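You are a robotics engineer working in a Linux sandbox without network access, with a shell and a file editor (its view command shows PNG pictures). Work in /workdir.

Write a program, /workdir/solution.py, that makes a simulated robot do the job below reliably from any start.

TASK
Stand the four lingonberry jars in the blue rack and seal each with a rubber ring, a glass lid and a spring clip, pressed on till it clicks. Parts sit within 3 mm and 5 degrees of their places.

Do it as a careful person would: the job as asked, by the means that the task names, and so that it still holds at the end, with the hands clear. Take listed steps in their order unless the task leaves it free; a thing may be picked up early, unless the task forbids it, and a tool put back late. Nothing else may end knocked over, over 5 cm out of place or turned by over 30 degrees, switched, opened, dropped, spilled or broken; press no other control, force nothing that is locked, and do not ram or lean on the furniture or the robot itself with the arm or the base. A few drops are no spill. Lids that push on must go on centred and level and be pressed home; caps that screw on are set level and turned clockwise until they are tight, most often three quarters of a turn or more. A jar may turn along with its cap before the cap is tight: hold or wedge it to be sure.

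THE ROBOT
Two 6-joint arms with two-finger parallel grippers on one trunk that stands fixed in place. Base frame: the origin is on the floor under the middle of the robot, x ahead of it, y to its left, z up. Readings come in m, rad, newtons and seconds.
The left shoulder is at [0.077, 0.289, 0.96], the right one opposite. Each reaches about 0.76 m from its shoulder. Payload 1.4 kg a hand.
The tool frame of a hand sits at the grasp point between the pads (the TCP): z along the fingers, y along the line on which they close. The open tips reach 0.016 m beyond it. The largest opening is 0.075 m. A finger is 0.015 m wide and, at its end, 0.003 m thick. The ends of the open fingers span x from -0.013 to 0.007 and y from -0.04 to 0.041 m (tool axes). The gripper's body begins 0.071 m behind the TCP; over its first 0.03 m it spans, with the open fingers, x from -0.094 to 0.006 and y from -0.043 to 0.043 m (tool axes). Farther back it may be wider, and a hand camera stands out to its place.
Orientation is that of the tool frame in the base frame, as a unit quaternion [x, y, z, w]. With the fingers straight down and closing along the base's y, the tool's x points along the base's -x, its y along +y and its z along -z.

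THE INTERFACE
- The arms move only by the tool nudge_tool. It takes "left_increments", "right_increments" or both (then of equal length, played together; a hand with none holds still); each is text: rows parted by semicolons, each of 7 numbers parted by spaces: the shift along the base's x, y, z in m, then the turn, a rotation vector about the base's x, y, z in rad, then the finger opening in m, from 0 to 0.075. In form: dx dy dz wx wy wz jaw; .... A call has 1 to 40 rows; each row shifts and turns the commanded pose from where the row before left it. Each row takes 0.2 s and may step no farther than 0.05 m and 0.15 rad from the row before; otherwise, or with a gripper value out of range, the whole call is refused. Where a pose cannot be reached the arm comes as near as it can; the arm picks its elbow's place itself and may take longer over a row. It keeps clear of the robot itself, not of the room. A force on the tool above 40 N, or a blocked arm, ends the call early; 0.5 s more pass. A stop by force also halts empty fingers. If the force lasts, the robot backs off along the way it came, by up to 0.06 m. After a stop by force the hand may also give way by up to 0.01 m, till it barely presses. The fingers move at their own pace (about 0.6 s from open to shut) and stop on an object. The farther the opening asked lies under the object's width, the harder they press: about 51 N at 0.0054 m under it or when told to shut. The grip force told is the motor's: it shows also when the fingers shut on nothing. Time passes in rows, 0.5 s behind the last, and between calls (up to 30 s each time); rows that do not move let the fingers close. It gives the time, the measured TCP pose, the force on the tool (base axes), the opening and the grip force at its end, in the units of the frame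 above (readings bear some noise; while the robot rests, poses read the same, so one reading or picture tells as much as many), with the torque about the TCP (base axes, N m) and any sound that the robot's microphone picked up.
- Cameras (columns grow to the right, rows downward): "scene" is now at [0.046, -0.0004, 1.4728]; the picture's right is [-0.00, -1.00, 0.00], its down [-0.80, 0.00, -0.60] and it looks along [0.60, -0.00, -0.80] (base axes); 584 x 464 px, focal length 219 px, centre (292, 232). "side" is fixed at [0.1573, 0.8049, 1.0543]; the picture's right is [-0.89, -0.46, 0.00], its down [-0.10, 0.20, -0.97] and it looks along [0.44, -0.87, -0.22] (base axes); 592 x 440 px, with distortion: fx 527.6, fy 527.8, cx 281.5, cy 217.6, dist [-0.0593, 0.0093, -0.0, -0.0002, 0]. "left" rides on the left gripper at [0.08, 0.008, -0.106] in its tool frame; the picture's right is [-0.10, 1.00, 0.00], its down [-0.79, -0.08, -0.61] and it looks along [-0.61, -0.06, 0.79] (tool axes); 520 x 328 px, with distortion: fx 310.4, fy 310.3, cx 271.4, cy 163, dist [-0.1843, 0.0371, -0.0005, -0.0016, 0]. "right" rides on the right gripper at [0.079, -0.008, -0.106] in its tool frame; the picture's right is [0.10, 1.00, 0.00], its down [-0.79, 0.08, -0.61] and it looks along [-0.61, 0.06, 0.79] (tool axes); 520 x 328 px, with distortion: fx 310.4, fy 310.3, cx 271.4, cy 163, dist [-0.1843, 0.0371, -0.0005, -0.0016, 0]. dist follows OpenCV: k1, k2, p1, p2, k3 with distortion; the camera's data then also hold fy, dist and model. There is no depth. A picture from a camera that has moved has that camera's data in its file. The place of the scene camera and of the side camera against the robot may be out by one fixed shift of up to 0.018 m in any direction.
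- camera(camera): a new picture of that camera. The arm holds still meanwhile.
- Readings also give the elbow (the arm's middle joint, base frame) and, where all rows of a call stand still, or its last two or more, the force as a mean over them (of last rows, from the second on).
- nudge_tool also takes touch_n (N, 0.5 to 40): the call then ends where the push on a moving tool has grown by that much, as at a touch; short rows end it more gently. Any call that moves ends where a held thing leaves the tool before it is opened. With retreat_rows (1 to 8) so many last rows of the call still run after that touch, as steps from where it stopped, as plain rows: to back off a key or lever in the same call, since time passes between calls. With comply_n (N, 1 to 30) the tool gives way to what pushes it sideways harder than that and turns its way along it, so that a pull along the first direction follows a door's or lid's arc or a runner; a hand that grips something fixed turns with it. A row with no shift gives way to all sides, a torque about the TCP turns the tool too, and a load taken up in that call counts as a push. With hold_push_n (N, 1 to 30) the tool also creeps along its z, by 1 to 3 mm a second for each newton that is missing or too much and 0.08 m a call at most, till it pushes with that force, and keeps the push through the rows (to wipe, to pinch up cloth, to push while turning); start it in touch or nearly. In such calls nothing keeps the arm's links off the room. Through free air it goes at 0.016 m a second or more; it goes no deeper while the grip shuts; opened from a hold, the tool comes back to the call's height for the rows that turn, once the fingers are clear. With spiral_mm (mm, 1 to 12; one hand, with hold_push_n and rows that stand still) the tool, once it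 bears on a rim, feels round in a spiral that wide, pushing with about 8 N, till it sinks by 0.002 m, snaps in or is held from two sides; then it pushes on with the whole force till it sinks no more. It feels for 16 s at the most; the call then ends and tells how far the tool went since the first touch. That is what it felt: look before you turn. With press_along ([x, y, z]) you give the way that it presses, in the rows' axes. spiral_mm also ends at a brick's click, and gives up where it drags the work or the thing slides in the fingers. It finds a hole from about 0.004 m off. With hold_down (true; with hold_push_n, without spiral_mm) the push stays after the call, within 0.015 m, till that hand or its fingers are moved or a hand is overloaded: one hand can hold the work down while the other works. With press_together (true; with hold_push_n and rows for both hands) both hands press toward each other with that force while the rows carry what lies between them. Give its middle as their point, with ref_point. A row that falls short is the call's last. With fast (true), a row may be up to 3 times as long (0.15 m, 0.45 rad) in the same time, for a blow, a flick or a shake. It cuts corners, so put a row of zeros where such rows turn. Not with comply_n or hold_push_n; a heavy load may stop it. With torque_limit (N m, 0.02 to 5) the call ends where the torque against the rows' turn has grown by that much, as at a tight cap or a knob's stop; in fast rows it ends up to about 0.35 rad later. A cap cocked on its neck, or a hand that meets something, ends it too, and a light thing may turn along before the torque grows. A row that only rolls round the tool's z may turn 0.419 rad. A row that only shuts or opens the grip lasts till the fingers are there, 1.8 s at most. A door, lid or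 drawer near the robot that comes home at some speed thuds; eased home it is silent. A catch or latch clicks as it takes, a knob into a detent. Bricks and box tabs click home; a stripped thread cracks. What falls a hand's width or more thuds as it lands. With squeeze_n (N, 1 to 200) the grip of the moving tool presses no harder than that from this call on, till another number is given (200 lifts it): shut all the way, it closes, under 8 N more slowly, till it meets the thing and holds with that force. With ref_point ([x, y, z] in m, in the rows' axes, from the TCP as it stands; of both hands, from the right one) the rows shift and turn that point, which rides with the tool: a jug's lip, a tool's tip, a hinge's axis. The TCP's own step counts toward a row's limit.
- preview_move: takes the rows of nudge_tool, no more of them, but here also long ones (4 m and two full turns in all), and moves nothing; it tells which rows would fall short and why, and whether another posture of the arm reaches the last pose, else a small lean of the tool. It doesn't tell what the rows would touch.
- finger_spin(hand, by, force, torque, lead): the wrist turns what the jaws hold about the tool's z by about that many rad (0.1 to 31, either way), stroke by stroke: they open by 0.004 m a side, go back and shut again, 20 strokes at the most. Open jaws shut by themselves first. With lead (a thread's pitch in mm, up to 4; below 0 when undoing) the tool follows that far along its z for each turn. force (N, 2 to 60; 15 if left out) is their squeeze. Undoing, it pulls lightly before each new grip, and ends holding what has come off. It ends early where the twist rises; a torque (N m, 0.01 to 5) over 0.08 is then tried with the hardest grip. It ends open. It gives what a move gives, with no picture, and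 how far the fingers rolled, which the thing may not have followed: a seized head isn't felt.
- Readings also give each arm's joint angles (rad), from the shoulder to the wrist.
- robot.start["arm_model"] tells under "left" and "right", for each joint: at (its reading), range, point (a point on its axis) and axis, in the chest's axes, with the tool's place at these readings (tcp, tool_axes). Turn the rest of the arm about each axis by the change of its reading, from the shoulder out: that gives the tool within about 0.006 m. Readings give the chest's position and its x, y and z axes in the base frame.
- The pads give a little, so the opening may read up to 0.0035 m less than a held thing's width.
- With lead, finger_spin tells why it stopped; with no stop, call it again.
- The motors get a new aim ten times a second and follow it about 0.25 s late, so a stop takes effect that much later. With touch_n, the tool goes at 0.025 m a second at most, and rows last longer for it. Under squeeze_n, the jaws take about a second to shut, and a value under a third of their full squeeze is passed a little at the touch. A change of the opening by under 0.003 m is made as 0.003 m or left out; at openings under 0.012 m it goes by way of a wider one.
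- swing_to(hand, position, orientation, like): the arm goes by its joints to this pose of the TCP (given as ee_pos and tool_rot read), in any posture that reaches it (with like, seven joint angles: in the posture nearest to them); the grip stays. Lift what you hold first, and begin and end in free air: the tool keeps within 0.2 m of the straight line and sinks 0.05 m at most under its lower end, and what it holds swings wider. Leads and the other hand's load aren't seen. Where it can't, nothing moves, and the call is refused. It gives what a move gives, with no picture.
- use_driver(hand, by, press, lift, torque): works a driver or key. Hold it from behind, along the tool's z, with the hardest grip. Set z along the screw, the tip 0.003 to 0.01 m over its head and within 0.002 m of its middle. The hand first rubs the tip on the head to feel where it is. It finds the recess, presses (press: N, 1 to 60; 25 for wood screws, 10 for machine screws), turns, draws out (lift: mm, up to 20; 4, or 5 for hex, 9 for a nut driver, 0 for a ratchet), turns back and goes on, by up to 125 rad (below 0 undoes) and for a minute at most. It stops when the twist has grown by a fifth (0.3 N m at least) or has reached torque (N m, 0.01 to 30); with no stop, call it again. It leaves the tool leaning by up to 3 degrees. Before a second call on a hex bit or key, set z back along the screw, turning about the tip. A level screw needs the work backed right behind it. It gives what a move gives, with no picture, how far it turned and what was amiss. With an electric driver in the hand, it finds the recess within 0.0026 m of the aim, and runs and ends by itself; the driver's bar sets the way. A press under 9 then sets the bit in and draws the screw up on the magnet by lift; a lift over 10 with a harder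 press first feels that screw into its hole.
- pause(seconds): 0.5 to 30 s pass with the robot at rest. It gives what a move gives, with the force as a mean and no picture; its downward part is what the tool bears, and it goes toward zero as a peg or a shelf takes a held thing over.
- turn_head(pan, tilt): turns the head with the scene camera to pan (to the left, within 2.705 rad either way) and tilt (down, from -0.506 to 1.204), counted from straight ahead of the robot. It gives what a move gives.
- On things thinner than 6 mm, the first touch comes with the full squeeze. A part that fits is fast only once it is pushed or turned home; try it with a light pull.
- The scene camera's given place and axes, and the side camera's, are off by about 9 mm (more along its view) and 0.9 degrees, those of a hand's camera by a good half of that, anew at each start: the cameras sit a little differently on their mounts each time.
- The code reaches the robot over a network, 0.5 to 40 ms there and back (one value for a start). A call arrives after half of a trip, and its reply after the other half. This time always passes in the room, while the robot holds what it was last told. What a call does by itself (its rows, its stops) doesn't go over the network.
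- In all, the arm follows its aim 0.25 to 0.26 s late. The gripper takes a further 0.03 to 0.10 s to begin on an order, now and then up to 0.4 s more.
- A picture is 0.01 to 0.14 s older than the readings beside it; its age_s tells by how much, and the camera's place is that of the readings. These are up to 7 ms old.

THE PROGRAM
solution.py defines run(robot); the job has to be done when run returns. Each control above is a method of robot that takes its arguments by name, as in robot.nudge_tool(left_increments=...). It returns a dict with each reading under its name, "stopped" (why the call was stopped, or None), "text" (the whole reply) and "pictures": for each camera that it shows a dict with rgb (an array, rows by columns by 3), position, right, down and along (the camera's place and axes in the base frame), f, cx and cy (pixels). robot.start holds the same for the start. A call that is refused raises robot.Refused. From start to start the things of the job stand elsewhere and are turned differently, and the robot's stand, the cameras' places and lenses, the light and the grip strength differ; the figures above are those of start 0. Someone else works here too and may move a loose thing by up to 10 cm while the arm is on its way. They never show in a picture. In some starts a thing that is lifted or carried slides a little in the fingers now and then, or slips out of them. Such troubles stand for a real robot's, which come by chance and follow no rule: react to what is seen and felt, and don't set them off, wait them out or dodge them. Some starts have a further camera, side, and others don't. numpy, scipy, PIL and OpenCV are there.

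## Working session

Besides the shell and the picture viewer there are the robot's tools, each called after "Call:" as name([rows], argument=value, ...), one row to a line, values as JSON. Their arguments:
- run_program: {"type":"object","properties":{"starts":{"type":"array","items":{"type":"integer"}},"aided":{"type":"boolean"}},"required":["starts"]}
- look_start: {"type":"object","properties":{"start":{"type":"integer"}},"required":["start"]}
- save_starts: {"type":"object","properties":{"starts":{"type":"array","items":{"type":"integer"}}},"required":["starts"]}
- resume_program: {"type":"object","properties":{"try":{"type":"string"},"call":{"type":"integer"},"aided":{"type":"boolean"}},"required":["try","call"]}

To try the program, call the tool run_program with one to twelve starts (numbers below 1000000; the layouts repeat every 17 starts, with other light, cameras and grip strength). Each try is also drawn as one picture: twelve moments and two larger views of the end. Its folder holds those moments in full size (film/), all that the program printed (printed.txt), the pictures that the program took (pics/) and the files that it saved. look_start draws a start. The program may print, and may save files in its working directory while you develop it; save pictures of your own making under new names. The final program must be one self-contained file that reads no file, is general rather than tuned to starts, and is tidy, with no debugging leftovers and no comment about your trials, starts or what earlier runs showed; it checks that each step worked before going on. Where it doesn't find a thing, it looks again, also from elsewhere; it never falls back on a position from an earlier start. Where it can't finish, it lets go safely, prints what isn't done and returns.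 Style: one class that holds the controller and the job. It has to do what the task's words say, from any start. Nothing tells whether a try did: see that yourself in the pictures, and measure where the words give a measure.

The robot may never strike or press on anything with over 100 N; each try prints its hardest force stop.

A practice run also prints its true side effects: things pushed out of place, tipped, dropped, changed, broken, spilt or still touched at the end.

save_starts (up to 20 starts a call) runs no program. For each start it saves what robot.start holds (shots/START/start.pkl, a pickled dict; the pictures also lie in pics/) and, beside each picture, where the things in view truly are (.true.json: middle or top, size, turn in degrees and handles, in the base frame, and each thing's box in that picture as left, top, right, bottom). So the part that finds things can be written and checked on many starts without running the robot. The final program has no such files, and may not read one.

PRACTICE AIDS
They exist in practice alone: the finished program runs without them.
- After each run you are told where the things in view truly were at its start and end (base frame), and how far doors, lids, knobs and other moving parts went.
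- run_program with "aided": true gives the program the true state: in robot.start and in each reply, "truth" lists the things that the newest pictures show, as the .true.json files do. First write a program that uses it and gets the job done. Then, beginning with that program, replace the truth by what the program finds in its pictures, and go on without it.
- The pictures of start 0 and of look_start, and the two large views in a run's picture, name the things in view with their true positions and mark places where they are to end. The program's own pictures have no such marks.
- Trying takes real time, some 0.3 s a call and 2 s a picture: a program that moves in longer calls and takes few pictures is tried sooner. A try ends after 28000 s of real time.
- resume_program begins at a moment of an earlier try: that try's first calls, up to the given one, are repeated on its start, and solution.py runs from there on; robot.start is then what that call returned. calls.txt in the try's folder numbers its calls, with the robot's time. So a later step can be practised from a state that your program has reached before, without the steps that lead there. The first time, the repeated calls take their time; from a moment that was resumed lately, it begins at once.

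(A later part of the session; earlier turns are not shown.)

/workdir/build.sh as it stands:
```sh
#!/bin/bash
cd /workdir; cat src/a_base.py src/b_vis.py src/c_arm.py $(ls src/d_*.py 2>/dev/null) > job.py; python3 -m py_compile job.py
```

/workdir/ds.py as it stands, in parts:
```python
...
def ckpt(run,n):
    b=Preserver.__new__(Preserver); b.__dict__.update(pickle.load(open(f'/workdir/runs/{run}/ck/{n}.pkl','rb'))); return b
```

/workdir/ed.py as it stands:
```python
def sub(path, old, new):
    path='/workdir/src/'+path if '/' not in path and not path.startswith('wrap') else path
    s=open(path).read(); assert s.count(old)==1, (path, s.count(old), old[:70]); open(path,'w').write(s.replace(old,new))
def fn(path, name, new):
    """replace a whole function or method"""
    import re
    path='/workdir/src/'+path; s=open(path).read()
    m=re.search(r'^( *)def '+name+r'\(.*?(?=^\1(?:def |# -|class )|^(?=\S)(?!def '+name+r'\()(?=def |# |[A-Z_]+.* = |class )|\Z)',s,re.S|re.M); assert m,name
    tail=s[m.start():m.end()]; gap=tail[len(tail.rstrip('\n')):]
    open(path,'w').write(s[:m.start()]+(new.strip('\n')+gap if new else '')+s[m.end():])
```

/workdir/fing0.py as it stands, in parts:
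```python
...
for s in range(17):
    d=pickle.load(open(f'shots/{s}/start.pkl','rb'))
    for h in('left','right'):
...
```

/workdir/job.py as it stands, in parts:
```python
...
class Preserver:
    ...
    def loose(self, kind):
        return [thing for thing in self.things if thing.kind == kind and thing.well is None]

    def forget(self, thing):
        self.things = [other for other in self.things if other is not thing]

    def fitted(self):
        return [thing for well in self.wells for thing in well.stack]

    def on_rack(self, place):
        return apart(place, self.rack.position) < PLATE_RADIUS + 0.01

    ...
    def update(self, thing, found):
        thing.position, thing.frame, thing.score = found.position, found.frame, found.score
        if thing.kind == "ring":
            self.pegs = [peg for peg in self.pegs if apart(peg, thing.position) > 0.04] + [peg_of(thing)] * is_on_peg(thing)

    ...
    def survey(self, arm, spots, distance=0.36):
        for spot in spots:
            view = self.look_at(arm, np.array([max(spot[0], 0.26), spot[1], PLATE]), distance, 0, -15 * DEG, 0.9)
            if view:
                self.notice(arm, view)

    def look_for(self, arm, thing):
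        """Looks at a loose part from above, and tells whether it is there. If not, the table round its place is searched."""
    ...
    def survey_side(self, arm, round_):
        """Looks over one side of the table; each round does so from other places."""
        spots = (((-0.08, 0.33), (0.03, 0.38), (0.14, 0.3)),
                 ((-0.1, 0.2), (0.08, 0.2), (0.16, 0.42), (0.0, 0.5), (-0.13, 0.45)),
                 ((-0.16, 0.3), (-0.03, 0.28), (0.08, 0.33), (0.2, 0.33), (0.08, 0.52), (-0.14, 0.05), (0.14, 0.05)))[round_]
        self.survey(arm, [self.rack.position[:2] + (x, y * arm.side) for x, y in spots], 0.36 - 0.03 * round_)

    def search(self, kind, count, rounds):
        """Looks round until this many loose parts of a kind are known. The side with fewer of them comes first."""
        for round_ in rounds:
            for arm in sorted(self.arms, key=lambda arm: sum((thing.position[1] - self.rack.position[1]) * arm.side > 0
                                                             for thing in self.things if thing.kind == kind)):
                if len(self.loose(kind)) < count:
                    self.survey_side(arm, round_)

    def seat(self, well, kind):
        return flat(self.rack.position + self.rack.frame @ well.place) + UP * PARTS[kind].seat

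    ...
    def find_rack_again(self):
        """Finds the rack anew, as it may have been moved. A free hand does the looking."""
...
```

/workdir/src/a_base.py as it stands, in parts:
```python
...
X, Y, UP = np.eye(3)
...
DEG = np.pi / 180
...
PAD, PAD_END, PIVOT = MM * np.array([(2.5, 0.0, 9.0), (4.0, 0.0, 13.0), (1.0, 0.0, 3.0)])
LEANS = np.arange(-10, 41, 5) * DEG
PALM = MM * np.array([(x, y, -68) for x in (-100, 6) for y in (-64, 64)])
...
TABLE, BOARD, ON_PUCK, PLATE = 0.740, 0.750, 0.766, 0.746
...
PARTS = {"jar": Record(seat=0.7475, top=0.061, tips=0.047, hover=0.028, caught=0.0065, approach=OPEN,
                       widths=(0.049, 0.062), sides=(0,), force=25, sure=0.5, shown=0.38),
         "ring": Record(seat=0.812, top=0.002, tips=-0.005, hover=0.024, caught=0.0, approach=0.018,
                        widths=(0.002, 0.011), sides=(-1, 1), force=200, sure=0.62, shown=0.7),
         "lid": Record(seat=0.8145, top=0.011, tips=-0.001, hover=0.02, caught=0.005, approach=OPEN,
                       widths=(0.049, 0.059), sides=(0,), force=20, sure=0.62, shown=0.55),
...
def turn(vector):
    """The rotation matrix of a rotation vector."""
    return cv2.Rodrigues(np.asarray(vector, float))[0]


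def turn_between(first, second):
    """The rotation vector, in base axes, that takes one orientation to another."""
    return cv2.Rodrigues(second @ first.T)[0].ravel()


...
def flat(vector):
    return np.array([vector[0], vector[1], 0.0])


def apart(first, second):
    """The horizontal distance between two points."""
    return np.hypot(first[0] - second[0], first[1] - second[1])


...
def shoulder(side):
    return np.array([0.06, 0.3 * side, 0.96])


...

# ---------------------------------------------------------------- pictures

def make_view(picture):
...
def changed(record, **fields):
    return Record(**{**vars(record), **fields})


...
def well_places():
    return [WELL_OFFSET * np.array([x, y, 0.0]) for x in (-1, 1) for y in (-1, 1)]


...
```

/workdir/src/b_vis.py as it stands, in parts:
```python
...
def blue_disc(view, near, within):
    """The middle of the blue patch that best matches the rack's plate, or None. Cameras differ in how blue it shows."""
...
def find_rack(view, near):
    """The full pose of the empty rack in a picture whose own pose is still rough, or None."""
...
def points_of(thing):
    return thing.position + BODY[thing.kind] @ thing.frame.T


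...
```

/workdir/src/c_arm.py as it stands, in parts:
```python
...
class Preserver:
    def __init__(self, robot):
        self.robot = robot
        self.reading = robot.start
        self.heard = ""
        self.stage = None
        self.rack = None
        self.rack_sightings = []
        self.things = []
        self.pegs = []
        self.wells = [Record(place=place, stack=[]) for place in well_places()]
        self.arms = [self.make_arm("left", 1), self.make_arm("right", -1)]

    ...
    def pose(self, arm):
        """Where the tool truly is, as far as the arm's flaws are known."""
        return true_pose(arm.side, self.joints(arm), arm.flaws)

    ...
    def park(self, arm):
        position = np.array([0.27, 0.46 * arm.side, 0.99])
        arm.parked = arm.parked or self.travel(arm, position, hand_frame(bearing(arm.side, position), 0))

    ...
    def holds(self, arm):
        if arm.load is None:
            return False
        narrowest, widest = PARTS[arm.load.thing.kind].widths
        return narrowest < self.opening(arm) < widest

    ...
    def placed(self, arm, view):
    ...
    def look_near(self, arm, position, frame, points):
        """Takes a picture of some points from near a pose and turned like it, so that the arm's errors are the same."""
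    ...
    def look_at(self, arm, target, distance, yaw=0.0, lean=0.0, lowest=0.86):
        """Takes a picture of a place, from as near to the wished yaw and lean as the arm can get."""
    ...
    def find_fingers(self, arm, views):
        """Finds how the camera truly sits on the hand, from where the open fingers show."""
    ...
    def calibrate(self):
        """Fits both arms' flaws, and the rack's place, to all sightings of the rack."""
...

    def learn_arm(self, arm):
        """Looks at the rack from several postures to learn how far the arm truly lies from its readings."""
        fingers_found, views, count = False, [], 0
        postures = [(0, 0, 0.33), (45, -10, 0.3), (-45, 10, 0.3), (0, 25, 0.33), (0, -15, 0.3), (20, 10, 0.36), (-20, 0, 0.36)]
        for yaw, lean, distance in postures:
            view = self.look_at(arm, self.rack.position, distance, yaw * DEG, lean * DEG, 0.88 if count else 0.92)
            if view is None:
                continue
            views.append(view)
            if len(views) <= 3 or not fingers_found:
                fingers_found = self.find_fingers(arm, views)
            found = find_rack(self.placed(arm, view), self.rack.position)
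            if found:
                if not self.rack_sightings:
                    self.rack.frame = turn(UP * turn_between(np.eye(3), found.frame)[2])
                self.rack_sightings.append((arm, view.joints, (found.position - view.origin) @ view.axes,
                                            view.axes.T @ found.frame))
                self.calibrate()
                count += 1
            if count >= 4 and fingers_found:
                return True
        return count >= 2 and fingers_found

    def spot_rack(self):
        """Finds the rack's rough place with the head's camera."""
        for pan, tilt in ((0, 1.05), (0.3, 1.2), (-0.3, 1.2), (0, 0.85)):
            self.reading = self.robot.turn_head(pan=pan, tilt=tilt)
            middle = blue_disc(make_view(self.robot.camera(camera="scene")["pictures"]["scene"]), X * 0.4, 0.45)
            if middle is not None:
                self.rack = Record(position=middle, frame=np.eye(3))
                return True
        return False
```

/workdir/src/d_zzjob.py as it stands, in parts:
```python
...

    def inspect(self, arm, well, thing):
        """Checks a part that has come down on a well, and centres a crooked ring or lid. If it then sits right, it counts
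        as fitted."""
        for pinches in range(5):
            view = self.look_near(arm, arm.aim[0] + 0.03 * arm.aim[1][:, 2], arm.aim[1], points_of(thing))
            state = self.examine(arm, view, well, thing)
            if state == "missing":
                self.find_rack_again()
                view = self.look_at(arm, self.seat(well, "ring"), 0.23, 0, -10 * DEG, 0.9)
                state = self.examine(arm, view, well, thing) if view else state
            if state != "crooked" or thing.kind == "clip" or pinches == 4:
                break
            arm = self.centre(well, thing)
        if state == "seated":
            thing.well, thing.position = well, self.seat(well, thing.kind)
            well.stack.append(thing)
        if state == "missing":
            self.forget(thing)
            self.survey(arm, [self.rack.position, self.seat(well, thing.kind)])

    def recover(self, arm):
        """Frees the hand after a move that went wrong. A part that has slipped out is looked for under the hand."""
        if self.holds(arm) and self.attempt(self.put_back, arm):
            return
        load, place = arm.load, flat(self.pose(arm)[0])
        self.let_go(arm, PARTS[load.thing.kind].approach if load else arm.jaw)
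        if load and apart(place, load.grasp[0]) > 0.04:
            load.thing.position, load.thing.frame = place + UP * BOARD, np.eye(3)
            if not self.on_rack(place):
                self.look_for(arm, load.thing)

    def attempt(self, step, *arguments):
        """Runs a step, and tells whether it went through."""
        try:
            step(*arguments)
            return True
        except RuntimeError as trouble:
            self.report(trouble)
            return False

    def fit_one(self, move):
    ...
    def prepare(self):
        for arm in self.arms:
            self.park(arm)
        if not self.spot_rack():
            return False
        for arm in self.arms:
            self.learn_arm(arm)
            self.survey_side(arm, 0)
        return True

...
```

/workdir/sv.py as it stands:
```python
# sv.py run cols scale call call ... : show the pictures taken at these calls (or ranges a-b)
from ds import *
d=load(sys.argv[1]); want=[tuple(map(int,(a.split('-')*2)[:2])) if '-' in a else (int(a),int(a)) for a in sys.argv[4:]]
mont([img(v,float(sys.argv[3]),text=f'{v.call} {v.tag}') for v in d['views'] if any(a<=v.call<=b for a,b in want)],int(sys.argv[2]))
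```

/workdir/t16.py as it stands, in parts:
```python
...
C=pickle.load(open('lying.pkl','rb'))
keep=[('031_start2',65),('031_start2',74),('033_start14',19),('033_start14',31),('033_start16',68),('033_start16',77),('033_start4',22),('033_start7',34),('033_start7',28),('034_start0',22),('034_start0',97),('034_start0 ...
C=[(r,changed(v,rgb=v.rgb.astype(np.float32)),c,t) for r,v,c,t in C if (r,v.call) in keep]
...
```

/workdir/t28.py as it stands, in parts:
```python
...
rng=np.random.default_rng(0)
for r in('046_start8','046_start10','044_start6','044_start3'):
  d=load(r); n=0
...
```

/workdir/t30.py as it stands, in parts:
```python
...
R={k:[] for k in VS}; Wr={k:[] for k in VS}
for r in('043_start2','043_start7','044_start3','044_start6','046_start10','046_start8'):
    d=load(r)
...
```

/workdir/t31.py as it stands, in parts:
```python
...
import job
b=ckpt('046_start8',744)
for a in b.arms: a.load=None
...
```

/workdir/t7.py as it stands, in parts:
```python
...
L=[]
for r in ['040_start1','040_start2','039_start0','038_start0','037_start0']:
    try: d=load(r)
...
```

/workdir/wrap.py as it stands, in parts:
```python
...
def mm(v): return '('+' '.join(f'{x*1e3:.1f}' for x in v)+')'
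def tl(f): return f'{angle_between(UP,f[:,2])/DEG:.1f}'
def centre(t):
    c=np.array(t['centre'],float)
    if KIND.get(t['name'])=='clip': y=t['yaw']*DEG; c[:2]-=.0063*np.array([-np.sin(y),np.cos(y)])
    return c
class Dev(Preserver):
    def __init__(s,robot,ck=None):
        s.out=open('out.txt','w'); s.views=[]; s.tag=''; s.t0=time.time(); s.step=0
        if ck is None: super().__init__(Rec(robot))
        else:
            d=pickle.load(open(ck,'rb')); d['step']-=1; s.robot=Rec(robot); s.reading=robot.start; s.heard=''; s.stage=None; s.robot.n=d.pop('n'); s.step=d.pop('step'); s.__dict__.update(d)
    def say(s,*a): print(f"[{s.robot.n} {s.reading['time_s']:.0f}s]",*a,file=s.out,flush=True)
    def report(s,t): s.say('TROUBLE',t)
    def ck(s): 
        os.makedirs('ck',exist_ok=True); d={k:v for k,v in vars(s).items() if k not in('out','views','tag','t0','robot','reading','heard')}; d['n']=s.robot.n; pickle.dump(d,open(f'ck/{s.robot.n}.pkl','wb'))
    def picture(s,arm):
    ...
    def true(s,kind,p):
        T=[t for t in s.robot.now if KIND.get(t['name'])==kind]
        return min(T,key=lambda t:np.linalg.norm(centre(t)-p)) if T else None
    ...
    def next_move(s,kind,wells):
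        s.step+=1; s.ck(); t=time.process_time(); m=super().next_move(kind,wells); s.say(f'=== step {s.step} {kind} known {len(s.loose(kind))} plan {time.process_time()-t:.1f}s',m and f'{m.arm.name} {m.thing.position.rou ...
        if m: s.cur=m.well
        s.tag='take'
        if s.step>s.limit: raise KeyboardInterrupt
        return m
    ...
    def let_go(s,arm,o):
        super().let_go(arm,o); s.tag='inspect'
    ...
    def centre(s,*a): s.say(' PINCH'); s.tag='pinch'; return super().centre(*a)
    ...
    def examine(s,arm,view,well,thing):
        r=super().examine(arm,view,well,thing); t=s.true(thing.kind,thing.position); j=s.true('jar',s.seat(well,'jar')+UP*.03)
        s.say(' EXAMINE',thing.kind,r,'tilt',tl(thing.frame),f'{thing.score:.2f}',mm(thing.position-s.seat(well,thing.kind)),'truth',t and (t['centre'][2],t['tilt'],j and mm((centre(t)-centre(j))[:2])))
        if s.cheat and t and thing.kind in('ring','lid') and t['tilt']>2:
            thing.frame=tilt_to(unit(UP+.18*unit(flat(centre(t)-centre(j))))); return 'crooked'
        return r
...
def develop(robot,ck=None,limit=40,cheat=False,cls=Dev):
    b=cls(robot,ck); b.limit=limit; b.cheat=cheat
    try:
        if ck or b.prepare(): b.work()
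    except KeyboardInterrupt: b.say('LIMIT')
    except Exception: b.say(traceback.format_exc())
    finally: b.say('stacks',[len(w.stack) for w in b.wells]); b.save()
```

```bash
cd /workdir && python - <<'E'
from ed import *
sub('a_base.py',"LEANS = np.arange(-10, 41, 5) * DEG","LEANS = np.arange(-25, 41, 5) * DEG")
sub('c_arm.py',"self.wells = [Record(place=place, stack=[]) for place in well_places()]","self.wells = [Record(place=place, stack=[], failures=0) for place in well_places()]")
s=open('src/d_zzjob.py').read()
i=s.index('    def inspect(')
s=s[:i]+'''    def inspect(self, arm, well, thing):
        """Checks a part that has come down on a well, and centres a crooked ring or lid. If it then sits right, it counts
        as fitted."""
        for pinches in range(5):
            state = "missing"
            if self.on_rack(arm.aim[0]):
                view = self.look_near(arm, arm.aim[0] + 0.03 * arm.aim[1][:, 2], arm.aim[1], points_of(thing))
                state = self.examine(arm, view, well, thing)
            if state == "missing":
                self.find_rack_again()
                view = self.look_at(arm, self.seat(well, "ring"), 0.23, 0, -10 * DEG, 0.9)
                state = self.examine(arm, view, well, thing) if view else state
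            if state != "crooked" or thing.kind == "clip" or pinches == 4:
                break
            arm = self.centre(well, thing)
        if state == "seated":
            thing.well, thing.position = well, self.seat(well, thing.kind)
            well.stack.append(thing)
        if state == "missing":
            self.forget(thing)
            self.survey(arm, [self.rack.position, self.seat(well, thing.kind)])

    def recover(self, arm):
        """Frees the hand after a move that went wrong. A part that has slipped out is looked for under the hand."""
        if self.holds(arm) and self.attempt(self.put_back, arm):
            return
        load, place = arm.load, flat(self.pose(arm)[0])
        self.let_go(arm, PARTS[load.thing.kind].approach if load else arm.jaw)
        if load and apart(place, load.grasp[0]) > 0.04:
            load.thing.position, load.thing.frame = place + UP * BOARD, np.eye(3)
            if not self.on_rack(place):
                self.look_for(arm, load.thing)

    def attempt(self, step, *arguments):
        """Runs a step, and tells whether it went through."""
        try:
            step(*arguments)
            return True
        except (RuntimeError, self.robot.Refused) as trouble:
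            self.report(trouble)
            return False

    def fit_one(self, move):
        """Brings one part to its well. Where a well keeps refusing its part, what is already on it is checked again."""
        arm, thing, well = move.arm, move.thing, move.well
        taken = self.attempt(self.take, move)
        if not (taken and self.attempt(self.put, arm, well)):
            well.failures += taken and self.holds(arm)
            self.attempt(self.recover, arm)
        if taken and self.on_rack(thing.position):
            self.attempt(self.inspect, arm, well, thing)
        elif well.failures >= 2 and well.stack:
            below = well.stack.pop()
            below.well, well.failures = None, 0
            self.attempt(self.inspect, arm, well, below)

    def report(self, text):
        print(text)

    def prepare(self):
        """Finds the rack, calibrates both arms on it, and looks over the table."""
        for arm in self.arms:
            self.park(arm)
        self.spot_rack()
        for arm in self.arms:
            self.learn_arm(arm)
            self.survey_side(arm, 0)

    def fit_all(self, level, kind):
        """Gives each well that is ready for it a part of this kind."""
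        self.stage, searches = kind, [(1,), (0, 1, 2), (2, 1, 0)]
        for _ in range(16):
            wells = [well for well in self.wells if len(well.stack) == level]
            if not wells:
                return
            if len(searches) == 3 and len(self.loose(kind)) < len(wells):
                self.search(kind, len(wells), searches.pop(0))
            move = self.next_move(kind, wells)
            if move:
                self.fit_one(move)
            elif searches:
                for thing in self.loose(kind):
                    thing.missed = True
                    self.look_for(min(self.arms, key=lambda arm: apart(thing.position, shoulder(arm.side))), thing)
                self.search(kind, len(wells), searches.pop(0))
            else:
                return

    def work(self):
        """Fits all jars, then all rings, lids and clips. A second round makes up for what the first one had to leave."""
        self.prepare()
        for level, kind in 2 * list(enumerate(PARTS)):
            self.fit_all(level, kind)

    def finish(self):
        """Leaves the hands empty and clear, and tells what isn't done."""
        for arm in self.arms:
            if arm.load:
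                self.attempt(self.recover, arm)
            self.attempt(self.park, arm)
        for number, well in enumerate(self.wells, 1):
            lacking = list(PARTS)[len(well.stack):]
            self.report(f"Well {number}: " + (f"not done, it lacks {', '.join(lacking)}" if lacking else "jar sealed"))


def run(robot):
    preserver = Preserver(robot)
    try:
        preserver.attempt(preserver.work)
    finally:
        preserver.finish()
'''
open('src/d_zzjob.py','w').write(s)
fn('c_arm.py','learn_arm','''    def learn_arm(self, arm):
        """Looks at the rack from several postures to learn how far the arm truly lies from its readings."""
        fingers_found, views, count = False, [], 0
        postures = [(0, 0, 0.33), (45, -10, 0.3), (-45, 10, 0.3), (0, 25, 0.33), (0, -15, 0.3), (20, 10, 0.36), (-20, 0, 0.36),
                    (30, -15, 0.4), (-30, 15, 0.4), (60, 10, 0.33), (-60, -10, 0.33)]
        for yaw, lean, distance in postures:
            view = self.look_at(arm, self.rack.position, distance, yaw * DEG, lean * DEG, 0.88 if count else 0.92)
            if view is None:
                continue
            views.append(view)
            if len(views) <= 3 or not fingers_found:
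                fingers_found = self.find_fingers(arm, views)
            found = find_rack(self.placed(arm, view), self.rack.position)
            if found:
                if not self.rack_sightings:
                    self.rack.frame = turn(UP * turn_between(np.eye(3), found.frame)[2])
                self.rack_sightings.append((arm, view.joints, (found.position - view.origin) @ view.axes,
                                            view.axes.T @ found.frame))
                self.calibrate()
                count += 1
            if count >= 4 and fingers_found:
                return
        if count < 2 or not fingers_found:
            raise RuntimeError(f"the {arm.name} hand's camera doesn't show the rack and the fingers well enough")
''')
fn('c_arm.py','spot_rack','''    def spot_rack(self):
        """Finds the rack's rough place with the head's camera."""
        for pan, tilt in ((0, 1.05), (0.3, 1.2), (-0.3, 1.2), (0, 0.85)):
            self.reading = self.robot.turn_head(pan=pan, tilt=tilt)
            middle = blue_disc(make_view(self.robot.camera(camera="scene")["pictures"]["scene"]), X * 0.4, 0.45)
            if middle is not None:
                self.rack = Record(position=middle, frame=np.eye(3))
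                return
        raise RuntimeError("the rack can't be seen")
''')
sub('wrap.py','''        if ck or b.prepare(): b.work()
''','''        if ck: b.prepare=lambda:None
        b.attempt(b.work); b.finish()
''')
sub('wrap.py',"if k not in('out','views','tag','t0','robot','reading','heard')","if k not in('out','views','tag','t0','robot','reading','heard','prepare')")
sub('wrap.py',"s.step=d.pop('step'); s.__dict__.update(d)","s.step=d.pop('step'); s.__dict__.update(d); [setattr(w,'failures',getattr(w,'failures',0)) for w in s.wells]")
sub('wrap.py',"def report(s,t): s.say('TROUBLE',t)","def report(s,t): s.say('TROUBLE' if 'sealed' not in str(t) else 'ok',t)")
E
./build.sh; cat > t32.py <<'E'
from ds import *
import glob
b=ckpt('046_start8',744)
t=b.loose('clip')[0]; print(t.position,tl(t.frame)); m=b.next_move('clip',[w for w in b.wells if len(w.stack)==3]); print(m and (m.arm.name,m.cost,m.lean/DEG,m.yaw/DEG))
# blue disc on the scene pictures of all saved starts
for f in sorted(glob.glob('shots/*/start.pkl'),key=lambda f:int(f.split('/')[1])):
    s=pickle.load(open(f,'rb')); v=make_view(s['pictures']['scene']); m=blue_disc(v,X*.4,.45)
    import json; T=json.load(open(glob.glob(f.replace('start.pkl','pics/*scene.true.json'))[0])); T=T if isinstance(T,list) else T['things']
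    r=[t for t in T if 'rack' in t['name']]
    print(f.split('/')[1],None if m is None or not r else mm(flat(m-r[0]['centre'])),end='; ')
print()
# find_rack on the calibration views
for r in('046_start8','046_start10','044_start6','044_start3','043_start7','043_start2','033_start16','033_start13','039_start0','040_start1'):
    d=load(r); out=[]
    for name in('left','right'):
        arm=[a for a in d['arms'] if a.name==name][0]; bb=Preserver.__new__(Preserver)
        for v in [v for v in d['views'] if v.arm==name][:4]:
            v=bb.placed(changed(arm,flaws=np.zeros(15)),v); f=find_rack(v,d['rack'].position); out.append(f and round(float(f.fit),2))
    print(r,out)
E
python t32.py
```

```text
[0.2261 0.291  0.7424] 11.2
('left', np.float64(4.752531694152603), np.float64(-25.0), np.float64(-3.1018486237759846))
0 (26.1 20.1 0.0); 1 (29.8 -4.7 0.0); 2 (1.1 8.0 0.0); 3 (0.4 5.0 0.0); 4 (-3.3 4.6 0.0); 5 (27.6 -17.0 0.0); 6 (22.9 4.9 0.0); 7 (7.4 0.5 0.0); 8 (5.3 10.1 0.0); 9 (12.1 0.7 0.0); 10 (19.3 8.0 0.0); 11 (-17.9 23.1 0.0); 12 (-0.4 -8.4 0.0); 13 (-2.0 -21.2 0.0); 14 (23.9 -0.3 0.0); 15 (14.8 -3.7 0.0); 16 (4.3 -4.4 0.0); 
046_start8 [0.81, 0.82, 0.88, 0.8, 0.81, 0.75, 0.85, 0.83]
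046_start10 [0.86, 0.82, 0.85, 0.81, 0.82, 0.87, 0.83, 0.78]
044_start6 [0.87, 0.83, 0.89, 0.83, 0.75, 0.81, 0.82, 0.8]
044_start3 [0.75, 0.7, 0.86, 0.82, 0.73, 0.76, 0.79, 0.74]
043_start7 [0.85, 0.82, 0.89, 0.82, 0.86, 0.83, 0.85, 0.79]
043_start2 [0.78, 0.78, 0.87, 0.84, 0.8, 0.84, 0.84, 0.79]
033_start16 [0.78, 0.72, 0.87, 0.79, 0.71, 0.75, 0.76, 0.75]
033_start13 [0.82, 0.76, 0.88, 0.82, 0.79, 0.81, 0.79, 0.8]
039_start0 [0.86, 0.82, 0.83, 0.83, 0.8, 0.84, 0.8, 0.8]
040_start1 [0.85, 0.77, 0.88, 0.82, 0.86, 0.82, 0.84, 0.79]
```

```bash
cd /workdir && cat solution.py
```

```text
import os; os.environ['OMP_NUM_THREADS']=os.environ['OPENBLAS_NUM_THREADS']='1'
import sys; sys.path.insert(0,'/workdir')
from wrap import *
def run(robot): develop(robot,limit=26)
```

Call:
run_program(starts=[17,35,19,21], aided=true)

```text
start 17: the program ran to its end; ended at 1211 s after 736 calls; force stops 0; side effects: none; picture: runs/047_start17/film.png
truly, at the start (base frame, m): preserving rack middle [0.513, -0.068, 0.759], turned -87.0 degrees; lingonberry jar middle [0.678, 0.33, 0.768], turned 80.0 degrees; rubber ring middle [0.56, 0.13, 0.767], turned -90.0 degrees; glass lid middle [0.64, 0.208, 0.746], turned -118.0 degrees; lingonberry jar middle [0.636, -0.449, 0.776], turned 135.0 degrees; rubber ring middle [0.551, -0.249, 0.767], turned -87.0 degrees; glass lid middle [0.578, -0.322, 0.756], turned 74.0 degrees; lingonberry jar middle [0.392, 0.347, 0.786], turned -90.0 degrees; rubber ring middle [0.39, 0.13, 0.767], turned -90.0 degrees; glass lid middle [0.475, 0.33, 0.756], turned -90.0 degrees; lingonberry jar middle [0.393, -0.459, 0.786], turned -87.0 degrees; rubber ring middle [0.381, -0.259, 0.767], turned -87.0 degrees; glass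 lid middle [0.478, -0.454, 0.756], turned -87.0 degrees; spring clip middle [0.468, 0.217, 0.772], turned 122.0 degrees; spring clip middle [0.472, -0.251, 0.772], turned -62.0 degrees; spring clip middle [0.359, 0.205, 0.77], turned -115.0 degrees
truly, at the end (base frame, m): preserving rack middle [0.513, -0.068, 0.759], turned -87.0 degrees; lingonberry jar middle [0.461, -0.022, 0.784], turned -6.0 degrees; rubber ring middle [0.46, -0.021, 0.813], turned -81.0 degrees; glass lid middle [0.561, -0.016, 0.821], turned -113.0 degrees; lingonberry jar middle [0.561, -0.016, 0.784], turned 178.0 degrees; rubber ring middle [0.466, -0.12, 0.813], turned -47.0 degrees; glass lid middle [0.566, -0.116, 0.821], turned 127.0 degrees; lingonberry jar middle [0.466, -0.12, 0.784], turned -144.0 degrees; rubber ring middle [0.565, -0.116, 0.813], turned -77.0 degrees; glass lid middle [0.462, -0.022, 0.821], turned -101.0 degrees; lingonberry jar middle [0.565, -0.115, 0.784], turned -41.0 degrees; rubber ring middle [0.561, -0.016, 0.813], turned -41.0 degrees; glass lid middle [0.467, -0.121, 0.821], turned -43.0 degrees; spring clip middle [0.454, -0.022, 0.826], turned 94.0 degrees; spring clip middle [0.471, -0.115, 0.826], turned -44.0 degrees; spring clip middle [0.568, -0.121, 0.826], turned -155.0 degrees

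start 35: the program ran to its end; ended at 1055 s after 650 calls; force stops 0; side effects: none; picture: runs/047_start35/film.png
truly, at the start (base frame, m): preserving rack middle [0.395, -0.014, 0.759], turned -100.0 degrees; lingonberry jar middle [0.47, 0.406, 0.786], turned -69.0 degrees; rubber ring middle [0.46, 0.18, 0.767], turned -90.0 degrees; glass lid middle [0.499, 0.248, 0.756], turned 28.0 degrees; lingonberry jar middle [0.476, -0.397, 0.786], turned 101.0 degrees; rubber ring middle [0.46, -0.2, 0.767], turned -90.0 degrees; glass lid middle [0.496, -0.264, 0.756], turned 50.0 degrees; lingonberry jar middle [0.353, 0.49, 0.768], turned 1.0 degrees; rubber ring middle [0.29, 0.18, 0.767], turned -90.0 degrees; glass lid middle [0.361, 0.161, 0.756], turned 85.0 degrees; lingonberry jar middle [0.272, -0.379, 0.786], turned 162.0 degrees; rubber ring middle [0.29, -0.2, 0.767], turned -90.0 degrees; glass lid middle [0.375, -0.4, 0.756], turned -90.0 degrees; spring clip middle [0.4, 0.286, 0.772], turned 87.0 degrees; spring clip middle [0.381, -0.197, 0.772], turned -65.0 degrees; spring clip middle [0.283, 0.302, 0.772], turned -13.0 degrees
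truly, at the end (base frame, m): preserving rack middle [0.395, -0.014, 0.759], turned -100.0 degrees; lingonberry jar middle [0.354, 0.043, 0.784], turned -126.0 degrees; rubber ring middle [0.454, 0.026, 0.813], turned -92.0 degrees; glass lid middle [0.436, -0.073, 0.821], turned 64.0 degrees; lingonberry jar middle [0.436, -0.073, 0.784], turned 147.0 degrees; rubber ring middle [0.337, -0.055, 0.813], turned -59.0 degrees; glass lid middle [0.338, -0.055, 0.821], turned 117.0 degrees; lingonberry jar middle [0.454, 0.025, 0.784], turned -63.0 degrees; rubber ring middle [0.353, 0.044, 0.813], turned -86.0 degrees; glass lid middle [0.454, 0.024, 0.821], turned 75.0 degrees; lingonberry jar middle [0.337, -0.055, 0.784], turned -88.0 degrees; rubber ring middle [0.436, -0.073, 0.813], turned -105.0 degrees; glass lid middle [0.354, 0.044, 0.821], turned -21.0 degrees; spring clip middle [0.333, -0.049, 0.826], turned 36.0 degrees; spring clip middle [0.357, 0.049, 0.826], turned -33.0 degrees; spring clip middle [0.452, 0.032, 0.826], turned 10.0 degrees

start 19: the program ran to its end; ended at 1020 s after 611 calls; force stops 0; side effects: none; picture: runs/047_start19/film.png
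truly, at the start (base frame, m): preserving rack middle [0.43, 0.096, 0.759], turned -98.0 degrees; lingonberry jar middle [0.557, 0.508, 0.786], turned -81.0 degrees; rubber ring middle [0.553, 0.289, 0.767], turned -93.0 degrees; glass lid middle [0.539, 0.41, 0.756], turned 178.0 degrees; lingonberry jar middle [0.573, -0.301, 0.786], turned -111.0 degrees; rubber ring middle [0.56, -0.1, 0.767], turned -90.0 degrees; glass lid middle [0.619, -0.207, 0.753], turned 161.0 degrees; lingonberry jar middle [0.358, 0.506, 0.786], turned 0.0 degrees; rubber ring middle [0.383, 0.298, 0.767], turned -93.0 degrees; glass lid middle [0.479, 0.493, 0.756], turned -93.0 degrees; lingonberry jar middle [0.384, -0.411, 0.768], turned -173.0 degrees; rubber ring middle [0.39, -0.1, 0.767], turned -90.0 degrees; glass lid middle [0.475, -0.3, 0.756], turned -90.0 degrees; spring clip middle [0.474, 0.293, 0.772], turned -93.0 degrees; spring clip middle [0.439, -0.212, 0.772], turned 176.0 degrees; spring clip middle [0.354, 0.42, 0.77], turned -73.0 degrees
truly, at the end (base frame, m): preserving rack middle [0.43, 0.096, 0.759], turned -98.0 degrees; lingonberry jar middle [0.487, 0.139, 0.784], turned -112.0 degrees; rubber ring middle [0.488, 0.139, 0.813], turned -117.0 degrees; glass lid middle [0.488, 0.139, 0.821], turned 158.0 degrees; lingonberry jar middle [0.472, 0.04, 0.784], turned -71.0 degrees; rubber ring middle [0.374, 0.053, 0.813], turned -90.0 degrees; glass lid middle [0.387, 0.153, 0.821], turned -152.0 degrees; lingonberry jar middle [0.387, 0.153, 0.784], turned -61.0 degrees; rubber ring middle [0.473, 0.039, 0.813], turned -91.0 degrees; glass lid middle [0.472, 0.039, 0.821], turned -154.0 degrees; lingonberry jar middle [0.374, 0.053, 0.784], turned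 -15.0 degrees; rubber ring middle [0.387, 0.153, 0.813], turned -94.0 degrees; glass lid middle [0.374, 0.053, 0.821], turned -28.0 degrees; spring clip middle [0.392, 0.15, 0.826], turned -117.0 degrees; spring clip middle [0.475, 0.033, 0.826], turned -160.0 degrees; spring clip middle [0.493, 0.136, 0.826], turned -118.0 degrees

start 21: the program ran to its end; ended at 952 s after 586 calls; force stops 0; side effects: none; picture: runs/047_start21/film.png
truly, at the start (base frame, m): preserving rack middle [0.392, -0.046, 0.759], turned -90.0 degrees; lingonberry jar middle [0.577, 0.333, 0.768], turned -89.0 degrees; rubber ring middle [0.46, 0.13, 0.767], turned -90.0 degrees; glass lid middle [0.517, 0.169, 0.754], turned -93.0 degrees; lingonberry jar middle [0.378, -0.377, 0.786], turned -88.0 degrees; rubber ring middle [0.463, -0.257, 0.767], turned -89.0 degrees; glass lid middle [0.495, -0.374, 0.756], turned 70.0 degrees; lingonberry jar middle [0.29, 0.368, 0.786], turned 150.0 degrees; rubber ring middle [0.29, 0.13, 0.767], turned -90.0 degrees; glass lid middle [0.263, 0.251, 0.756], turned 130.0 degrees; lingonberry jar middle [0.269, -0.493, 0.786], turned 31.0 degrees; rubber ring middle [0.293, -0.26, 0.767], turned -89.0 degrees; glass lid middle [0.53, -0.458, 0.753], turned 17.0 degrees; spring clip middle [0.382, 0.13, 0.772], turned -90.0 degrees; spring clip middle [0.437, -0.463, 0.772], turned -151.0 degrees; spring clip middle [0.372, 0.237, 0.772], turned -136.0 degrees
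truly, at the end (base frame, m): preserving rack middle [0.392, -0.046, 0.759], turned -90.0 degrees; lingonberry jar middle [0.443, 0.005, 0.784], turned -156.0 degrees; rubber ring middle [0.443, 0.006, 0.813], turned -111.0 degrees; glass lid middle [0.444, -0.096, 0.821], turned -141.0 degrees; lingonberry jar middle [0.343, -0.095, 0.784], turned -38.0 degrees; rubber ring middle [0.344, -0.095, 0.813], turned -48.0 degrees; glass lid middle [0.343, -0.095, 0.821], turned 87.0 degrees; lingonberry jar middle [0.342, 0.003, 0.784], turned 86.0 degrees; rubber ring middle [0.443, -0.095, 0.813], turned 157.0 degrees; glass lid middle [0.343, 0.003, 0.821], turned 156.0 degrees; lingonberry jar middle [0.444, -0.095, 0.784], turned 128.0 degrees; rubber ring middle [0.343, 0.004, 0.813], turned -56.0 degrees; glass lid middle [0.442, 0.006, 0.821], turned 103.0 degrees; spring clip middle [0.349, 0.001, 0.826], turned -109.0 degrees; spring clip middle [0.449, 0.005, 0.826], turned -89.0 degrees; spring clip middle [0.343, -0.102, 0.826], turned -179.0 degrees
```

```bash
cd /workdir; cat > lq.sh <<'E'
#!/bin/bash
# lq.sh run... : only what went other than smoothly
for r in "$@"; do echo "== $r"; awk '/=== step/{h=$0; sub(/plan [0-9.]*s /,"",h); sub(/=== step/,"#",h); split(substr($1,2),a," "); if(n&&a[1]-n>60)print "   (slow: " a[1]-n " calls) " p; n=a[1]; p=h; shown=0; if(/None$/)print h; next}
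/left the tool|heard: snap/ && !/thud/{next}
/TROUBLE|NOT SEEN|stacks|real|Error|LIMIT|  !|lower False|again None|EXAMINE [a-z]* (crooked|missing)|rack None|jar None/{if(!shown&&!/stacks|real/){print h; shown=1}; print}' runs/$r/out.txt | cut -c1-150; done
E
chmod +x lq.sh; ./lq.sh 047_start17 047_start35 047_start19 047_start21
```

```text
== 047_start17
[47 70s] # 1 jar known 4 right [ 0.627 -0.463  0.741] tilt 0.6 cost 1.5 lean 30 yaw -16 side 0
[50 79s]  NOT SEEN [ 0.6267 -0.4634  0.7408] tilt 0.6 score 0.73 ([0.636, -0.449, 0.776], 0)
[69 108s]  rack None
[76 120s]  jar None
[76 120s]  EXAMINE jar missing tilt 0.0 0.72 (-0.0 -0.0 0.3) truth (0.784, 0, '(0.0 0.0)')
[110 176s] # 3 jar known 2 left [0.396 0.347 0.747] tilt 2.1 cost 1.5 lean 30 yaw 8 side 0
[131 213s]  rack None
[140 230s] # 4 jar known 1 left [0.644 0.33  0.762] tilt 87.5 cost 4.2 lean 15 yaw 0 side 0
[168 274s]  rack None
   (slow: 67 calls) [253 412s] # 7 ring known 2 right [0.389 0.131 0.766] tilt 2.2 cost 0.4 lean 20 yaw 53 side -1
[607 978s] # 16 clip known 0 None
   (slow: 96 calls) [607 978s] # 16 clip known 0 None
[736 1211s] stacks [4, 4, 4, 4]
[736 1211s] real 1664
== 047_start35
   (slow: 87 calls) [151 247s] # 5 ring known 4 left [0.449 0.191 0.766] tilt 1.8 cost 0.0 lean 10 yaw -16 side -1
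   (slow: 83 calls) [316 506s] # 8 ring known 1 right [ 0.448 -0.203  0.766] tilt 2.9 cost 0.0 lean 10 yaw 14 side -1
[485 778s] # 12 lid known 1 left [0.352 0.171 0.75 ] tilt 3.7 cost 0.0 lean 10 yaw -24 side 0
[506 815s]  lower False load off seat (3.5 -2.8 6.3)
[650 1055s] stacks [4, 4, 4, 4]
[650 1055s] real 1442
== 047_start19
[76 126s] # 2 jar known 3 right [ 0.379 -0.378  0.764] tilt 87.5 cost 0.3 lean 10 yaw 0 side 0
[87 148s] TROUBLE the jar is not in the hand
[226 376s] # 7 ring known 3 left [0.538 0.29  0.766] tilt 2.3 cost 0.4 lean 15 yaw -1 side 1
[265 441s]  EXAMINE ring crooked tilt 10.2 0.83 (2.4 2.9 3.2) truth (0.818, 11, '(2.0 2.0)')
[611 1020s] stacks [4, 4, 4, 4]
[611 1020s] real 1378
== 047_start21
[47 71s] # 1 jar known 4 right [ 0.264 -0.498  0.747] tilt 1.7 cost 0.4 lean 5 yaw -59 side 0
[68 113s]  lower False load off seat (4.9 3.3 13.4)
[209 338s] # 6 ring known 3 right [0.278 0.134 0.766] tilt 2.1 cost 0.0 lean 10 yaw 63 side 1
[253 415s]  EXAMINE ring crooked tilt 7.5 0.92 (0.3 -3.2 1.2) truth (0.818, 8, '(-1.0 0.0)')
[335 543s] # 9 lid known 4 right [ 0.527 -0.464  0.735] tilt 16.6 cost 3.3 lean 30 yaw 11 side 0
[348 566s] TROUBLE the lid is not in the hand
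[353 572s]  NOT SEEN [ 0.5462 -0.2763  0.75  ] tilt 0.0 score 0.78 ([0.549, -0.346, 0.746], 0)
[586 952s] stacks [4, 4, 4, 4]
[586 952s] real 1335
```

```bash
cd /workdir && sed -n '/step 1 /,/step 3 /p' runs/047_start17/out.txt | cut -c1-150 | head -24; echo; sed -n '/step 2 /,/step 4 /p' runs/047_start19/out.txt | cut -c1-150; echo;  sed -n '/step 9 /,/step 11 /p' runs/047_start21/out.txt | cut -c1-150; sed -n '/step 1 /,/step 2 /p' runs/047_start21/out.txt | cut -c1-150; grep -l thud runs/047*/out.txt
```

```text
[47 70s] === step 1 jar known 4 plan 1.2s right [ 0.627 -0.463  0.741] tilt 0.6 cost 1.5 lean 30 yaw -16 side 0
[50 79s]  NOT SEEN [ 0.6267 -0.4634  0.7408] tilt 0.6 score 0.73 ([0.636, -0.449, 0.776], 0)
[53 82s]  seen [ 0.6292 -0.4656  0.7401] tilt 0.3 score 0.72 ([0.636, -0.449, 0.776], 0)
[56 87s]  again (2.3 -0.1 0.0)
[58 92s]  in err (2.9 -0.0 5.6)
[62 95s]  load (37.7 0.3 62.6) d (1.1 0.3 1.7) pitch 33.1 roll -0.8 score 0.60/0.26 w 0.0571
[65 101s]  load (37.4 0.2 61.4) d (-0.3 -0.1 -1.2) pitch 35.5 roll -1.0 score 0.44/0.22 w 0.0568
[65 101s]  rack ('(0.6 1.5 0.2)', 0.87, 164)
[69 108s]  load (38.7 1.9 63.8) d (1.4 1.8 2.5) pitch 34.4 roll -2.5 score 0.50/0.25 w 0.0568
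[69 108s]  rack None
[71 114s]  lower True load off seat (2.6 0.9 2.1)
[76 120s]  jar None
[76 120s]  EXAMINE jar missing tilt 0.0 0.72 (-0.0 -0.0 0.3) truth (0.784, 0, '(0.0 0.0)')
[82 127s]  jar ('(2.3 2.0 -0.3)', 0.61)
[82 127s]  EXAMINE jar seated tilt 0.0 0.72 (2.0 1.7 0.3) truth (0.784, 0, '(0.0 0.0)')
[82 127s] === step 2 jar known 3 plan 0.9s right [ 0.381 -0.466  0.748] tilt 1.6 cost 0.7 lean 20 yaw -27 side 0
[85 134s]  seen [ 0.3836 -0.4672  0.75  ] tilt 0.4 score 0.61 ([0.393, -0.459, 0.786], 0)
[88 138s]  again (0.3 -0.8 0.0)
[89 141s]  in err (-0.1 0.7 1.1)
[93 145s]  load (20.9 0.1 62.7) d (-0.7 0.1 0.0) pitch 18.7 roll -0.3 score 0.62/0.60 w 0.0571
[96 150s]  load (20.9 0.1 62.7) d (0.0 -0.1 -0.2) pitch 18.5 roll 0.0 score 0.53/0.52 w 0.0571
[96 150s]  rack ('(-0.6 -1.7 0.6)', 0.84, 189)
[101 160s]  load (20.9 0.1 62.7) d (-0.2 0.5 2.2) pitch 19.4 roll -0.5 score 0.43/0.43 w 0.0571
[101 160s]  rack ('(1.7 0.5 1.2)', 0.79, 68)

[76 126s] === step 2 jar known 3 plan 0.8s right [ 0.379 -0.378  0.764] tilt 87.5 cost 0.3 lean 10 yaw 0 side 0
[79 131s]  seen [ 0.3715 -0.3734  0.7702] tilt 87.7 score 0.60 ([0.384, -0.411, 0.768], 87)
[82 137s]  again (5.9 4.4 0.0)
[84 142s]  in err (1.0 -1.1 2.4)
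[87 148s]   ! right ['stopped in row 4 (right hand): the held thing left the tool; the commanded pose is now the measured one']
[87 148s] TROUBLE the jar is not in the hand
[89 150s] === step 3 jar known 3 plan 0.8s right [ 0.377 -0.369  0.77 ] tilt 87.7 cost 0.3 lean 10 yaw 0 side 0
[92 155s]  seen [ 0.3888 -0.4081  0.74  ] tilt 0.3 score 0.78 ([0.403, -0.412, 0.776], 0)
[95 160s]  seen [ 0.392  -0.4078  0.7392] tilt 0.5 score 0.83 ([0.403, -0.412, 0.776], 0)
[97 163s]  again (0.2 0.3 0.0)
[98 167s]  in err (-0.2 -0.7 -0.6)
[102 170s]  load (11.3 0.0 63.0) d (-1.0 0.0 0.4) pitch 9.8 roll -0.1 score 0.80/0.68 w 0.0571
[105 177s]  load (11.3 0.0 63.0) d (0.1 0.0 -0.1) pitch 9.8 roll 0.0 score 0.64/0.64 w 0.0571
[105 177s]  rack ('(1.4 -2.5 -0.0)', 0.9, 168)
[108 182s]  load (11.3 0.0 63.0) d (0.1 0.1 -0.4) pitch 9.6 roll -0.2 score 0.66/0.66 w 0.0571
[108 182s]  rack ('(-2.4 0.9 1.0)', 0.93, 87)
[112 192s]  lower True load off seat (-0.8 0.0 -0.1)
[117 198s]  jar ('(0.3 0.2 0.9)', 0.73)
[117 198s]  EXAMINE jar seated tilt 0.0 0.83 (0.0 -0.0 1.0) truth (0.784, 0, '(0.0 0.0)')
[117 198s] === step 4 jar known 2 plan 0.3s left [0.545 0.509 0.751] tilt 2.4 cost 0.8 lean 20 yaw 8 side 0

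[335 543s] === step 9 lid known 4 plan 1.0s right [ 0.527 -0.464  0.735] tilt 16.6 cost 3.3 lean 30 yaw 11 side 0
[338 550s]  seen [ 0.5288 -0.4633  0.7393] tilt 10.5 score 0.78 ([0.53, -0.459, 0.753], 13)
[342 556s]  again (1.3 0.1 0.0)
[343 560s]  in err (-0.4 0.3 1.1)
[347 564s]  load (9.3 0.3 12.7) d (3.4 0.3 -4.9) pitch 27.6 roll -0.6 score 0.82/0.65 w 0.0552
[348 566s]   ! right ['stopped in row 7 (right hand): the held thing left the tool; the commanded pose is now the measured one']
[348 566s] TROUBLE the lid is not in the hand
[353 572s]  NOT SEEN [ 0.5462 -0.2763  0.75  ] tilt 0.0 score 0.78 ([0.549, -0.346, 0.746], 0)
[356 575s] === step 10 lid known 4 plan 0.8s right [ 0.549 -0.35   0.736] tilt 5.4 cost 1.4 lean 25 yaw 9 side 0
[359 583s]  seen [ 0.5453 -0.3487  0.7391] tilt 0.2 score 0.73 ([0.549, -0.346, 0.746], 0)
[361 586s]  again (1.4 1.5 0.0)
[362 589s]  in err (-1.1 -1.1 0.9)
[366 594s]  load (5.1 0.3 20.6) d (0.8 0.3 3.1) pitch 20.6 roll -0.1 score 0.75/0.18 w 0.0550
[369 599s]  load (4.8 0.3 20.5) d (-0.3 0.0 -0.1) pitch 19.5 roll -0.2 score 0.81/0.73 w 0.0550
[369 599s]  jar ('(1.4 -0.3 -1.9)', 0.79)
[372 603s]  load (4.8 0.3 20.5) d (1.3 -0.5 -2.2) pitch 20.4 roll 0.2 score 0.76/0.74 w 0.0550
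[372 603s]  jar ('(0.4 -0.2 -0.2)', 0.76)
[375 610s]  lower True load off seat (0.5 1.8 1.0)
[380 616s]  jar ('(1.9 -0.6 0.2)', 0.63)
[380 616s]  EXAMINE lid seated tilt 0.0 0.85 (1.9 0.2 0.3) truth (0.821, 0, '(-1.0 0.0)')
[380 616s] === step 11 lid known 3 plan 0.6s right [ 0.488 -0.378  0.744] tilt 6.3 cost 1.0 lean 10 yaw -85 side 0
[47 71s] === step 1 jar known 4 plan 1.0s right [ 0.264 -0.498  0.747] tilt 1.7 cost 0.4 lean 5 yaw -59 side 0
[50 81s]  seen [ 0.2625 -0.4973  0.7499] tilt 0.6 score 0.74 ([0.269, -0.493, 0.786], 0)
[53 85s]  again (1.3 0.7 0.0)
[54 88s]  in err (0.4 0.6 0.7)
[58 92s]  load (10.6 -0.8 64.5) d (-1.2 -0.8 0.5) pitch 9.4 roll 0.7 score 0.75/0.67 w 0.0574
[61 99s]  load (13.1 -0.0 68.1) d (2.5 0.7 3.6) pitch 7.8 roll 0.1 score 0.59/0.23 w 0.0570
[61 99s]  rack ('(-0.7 -4.8 -1.3)', 0.88, 200)
[64 103s]  load (13.2 0.1 67.8) d (0.1 0.1 -0.3) pitch 7.2 roll -0.1 score 0.69/0.64 w 0.0570
[64 103s]  rack ('(-0.4 4.2 -0.1)', 0.89, 142)
[68 113s]  lower False load off seat (4.9 3.3 13.4)
[71 116s]  load (13.2 0.1 67.8) d (-0.7 0.0 -0.1) pitch 6.4 roll -0.1 score 0.70/0.68 w 0.0570
[71 116s]  rack ('(0.5 -0.6 -0.2)', 0.9, 141)
[75 127s]  lower True load off seat (-0.7 -1.0 -0.4)
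[80 134s]  jar ('(0.3 -0.1 -0.5)', 0.7)
[80 134s]  EXAMINE jar seated tilt 0.0 0.74 (-0.0 -0.0 -0.2) truth (0.784, 0, '(0.0 0.0)')
[80 134s] === step 2 jar known 3 plan 0.8s right [ 0.371 -0.383  0.749] tilt 1.8 cost 0.3 lean 10 yaw -15 side 0
```

```bash
cd /workdir && python sv.py 047_start17 3 1 50-82
```

```text
(no output)
```

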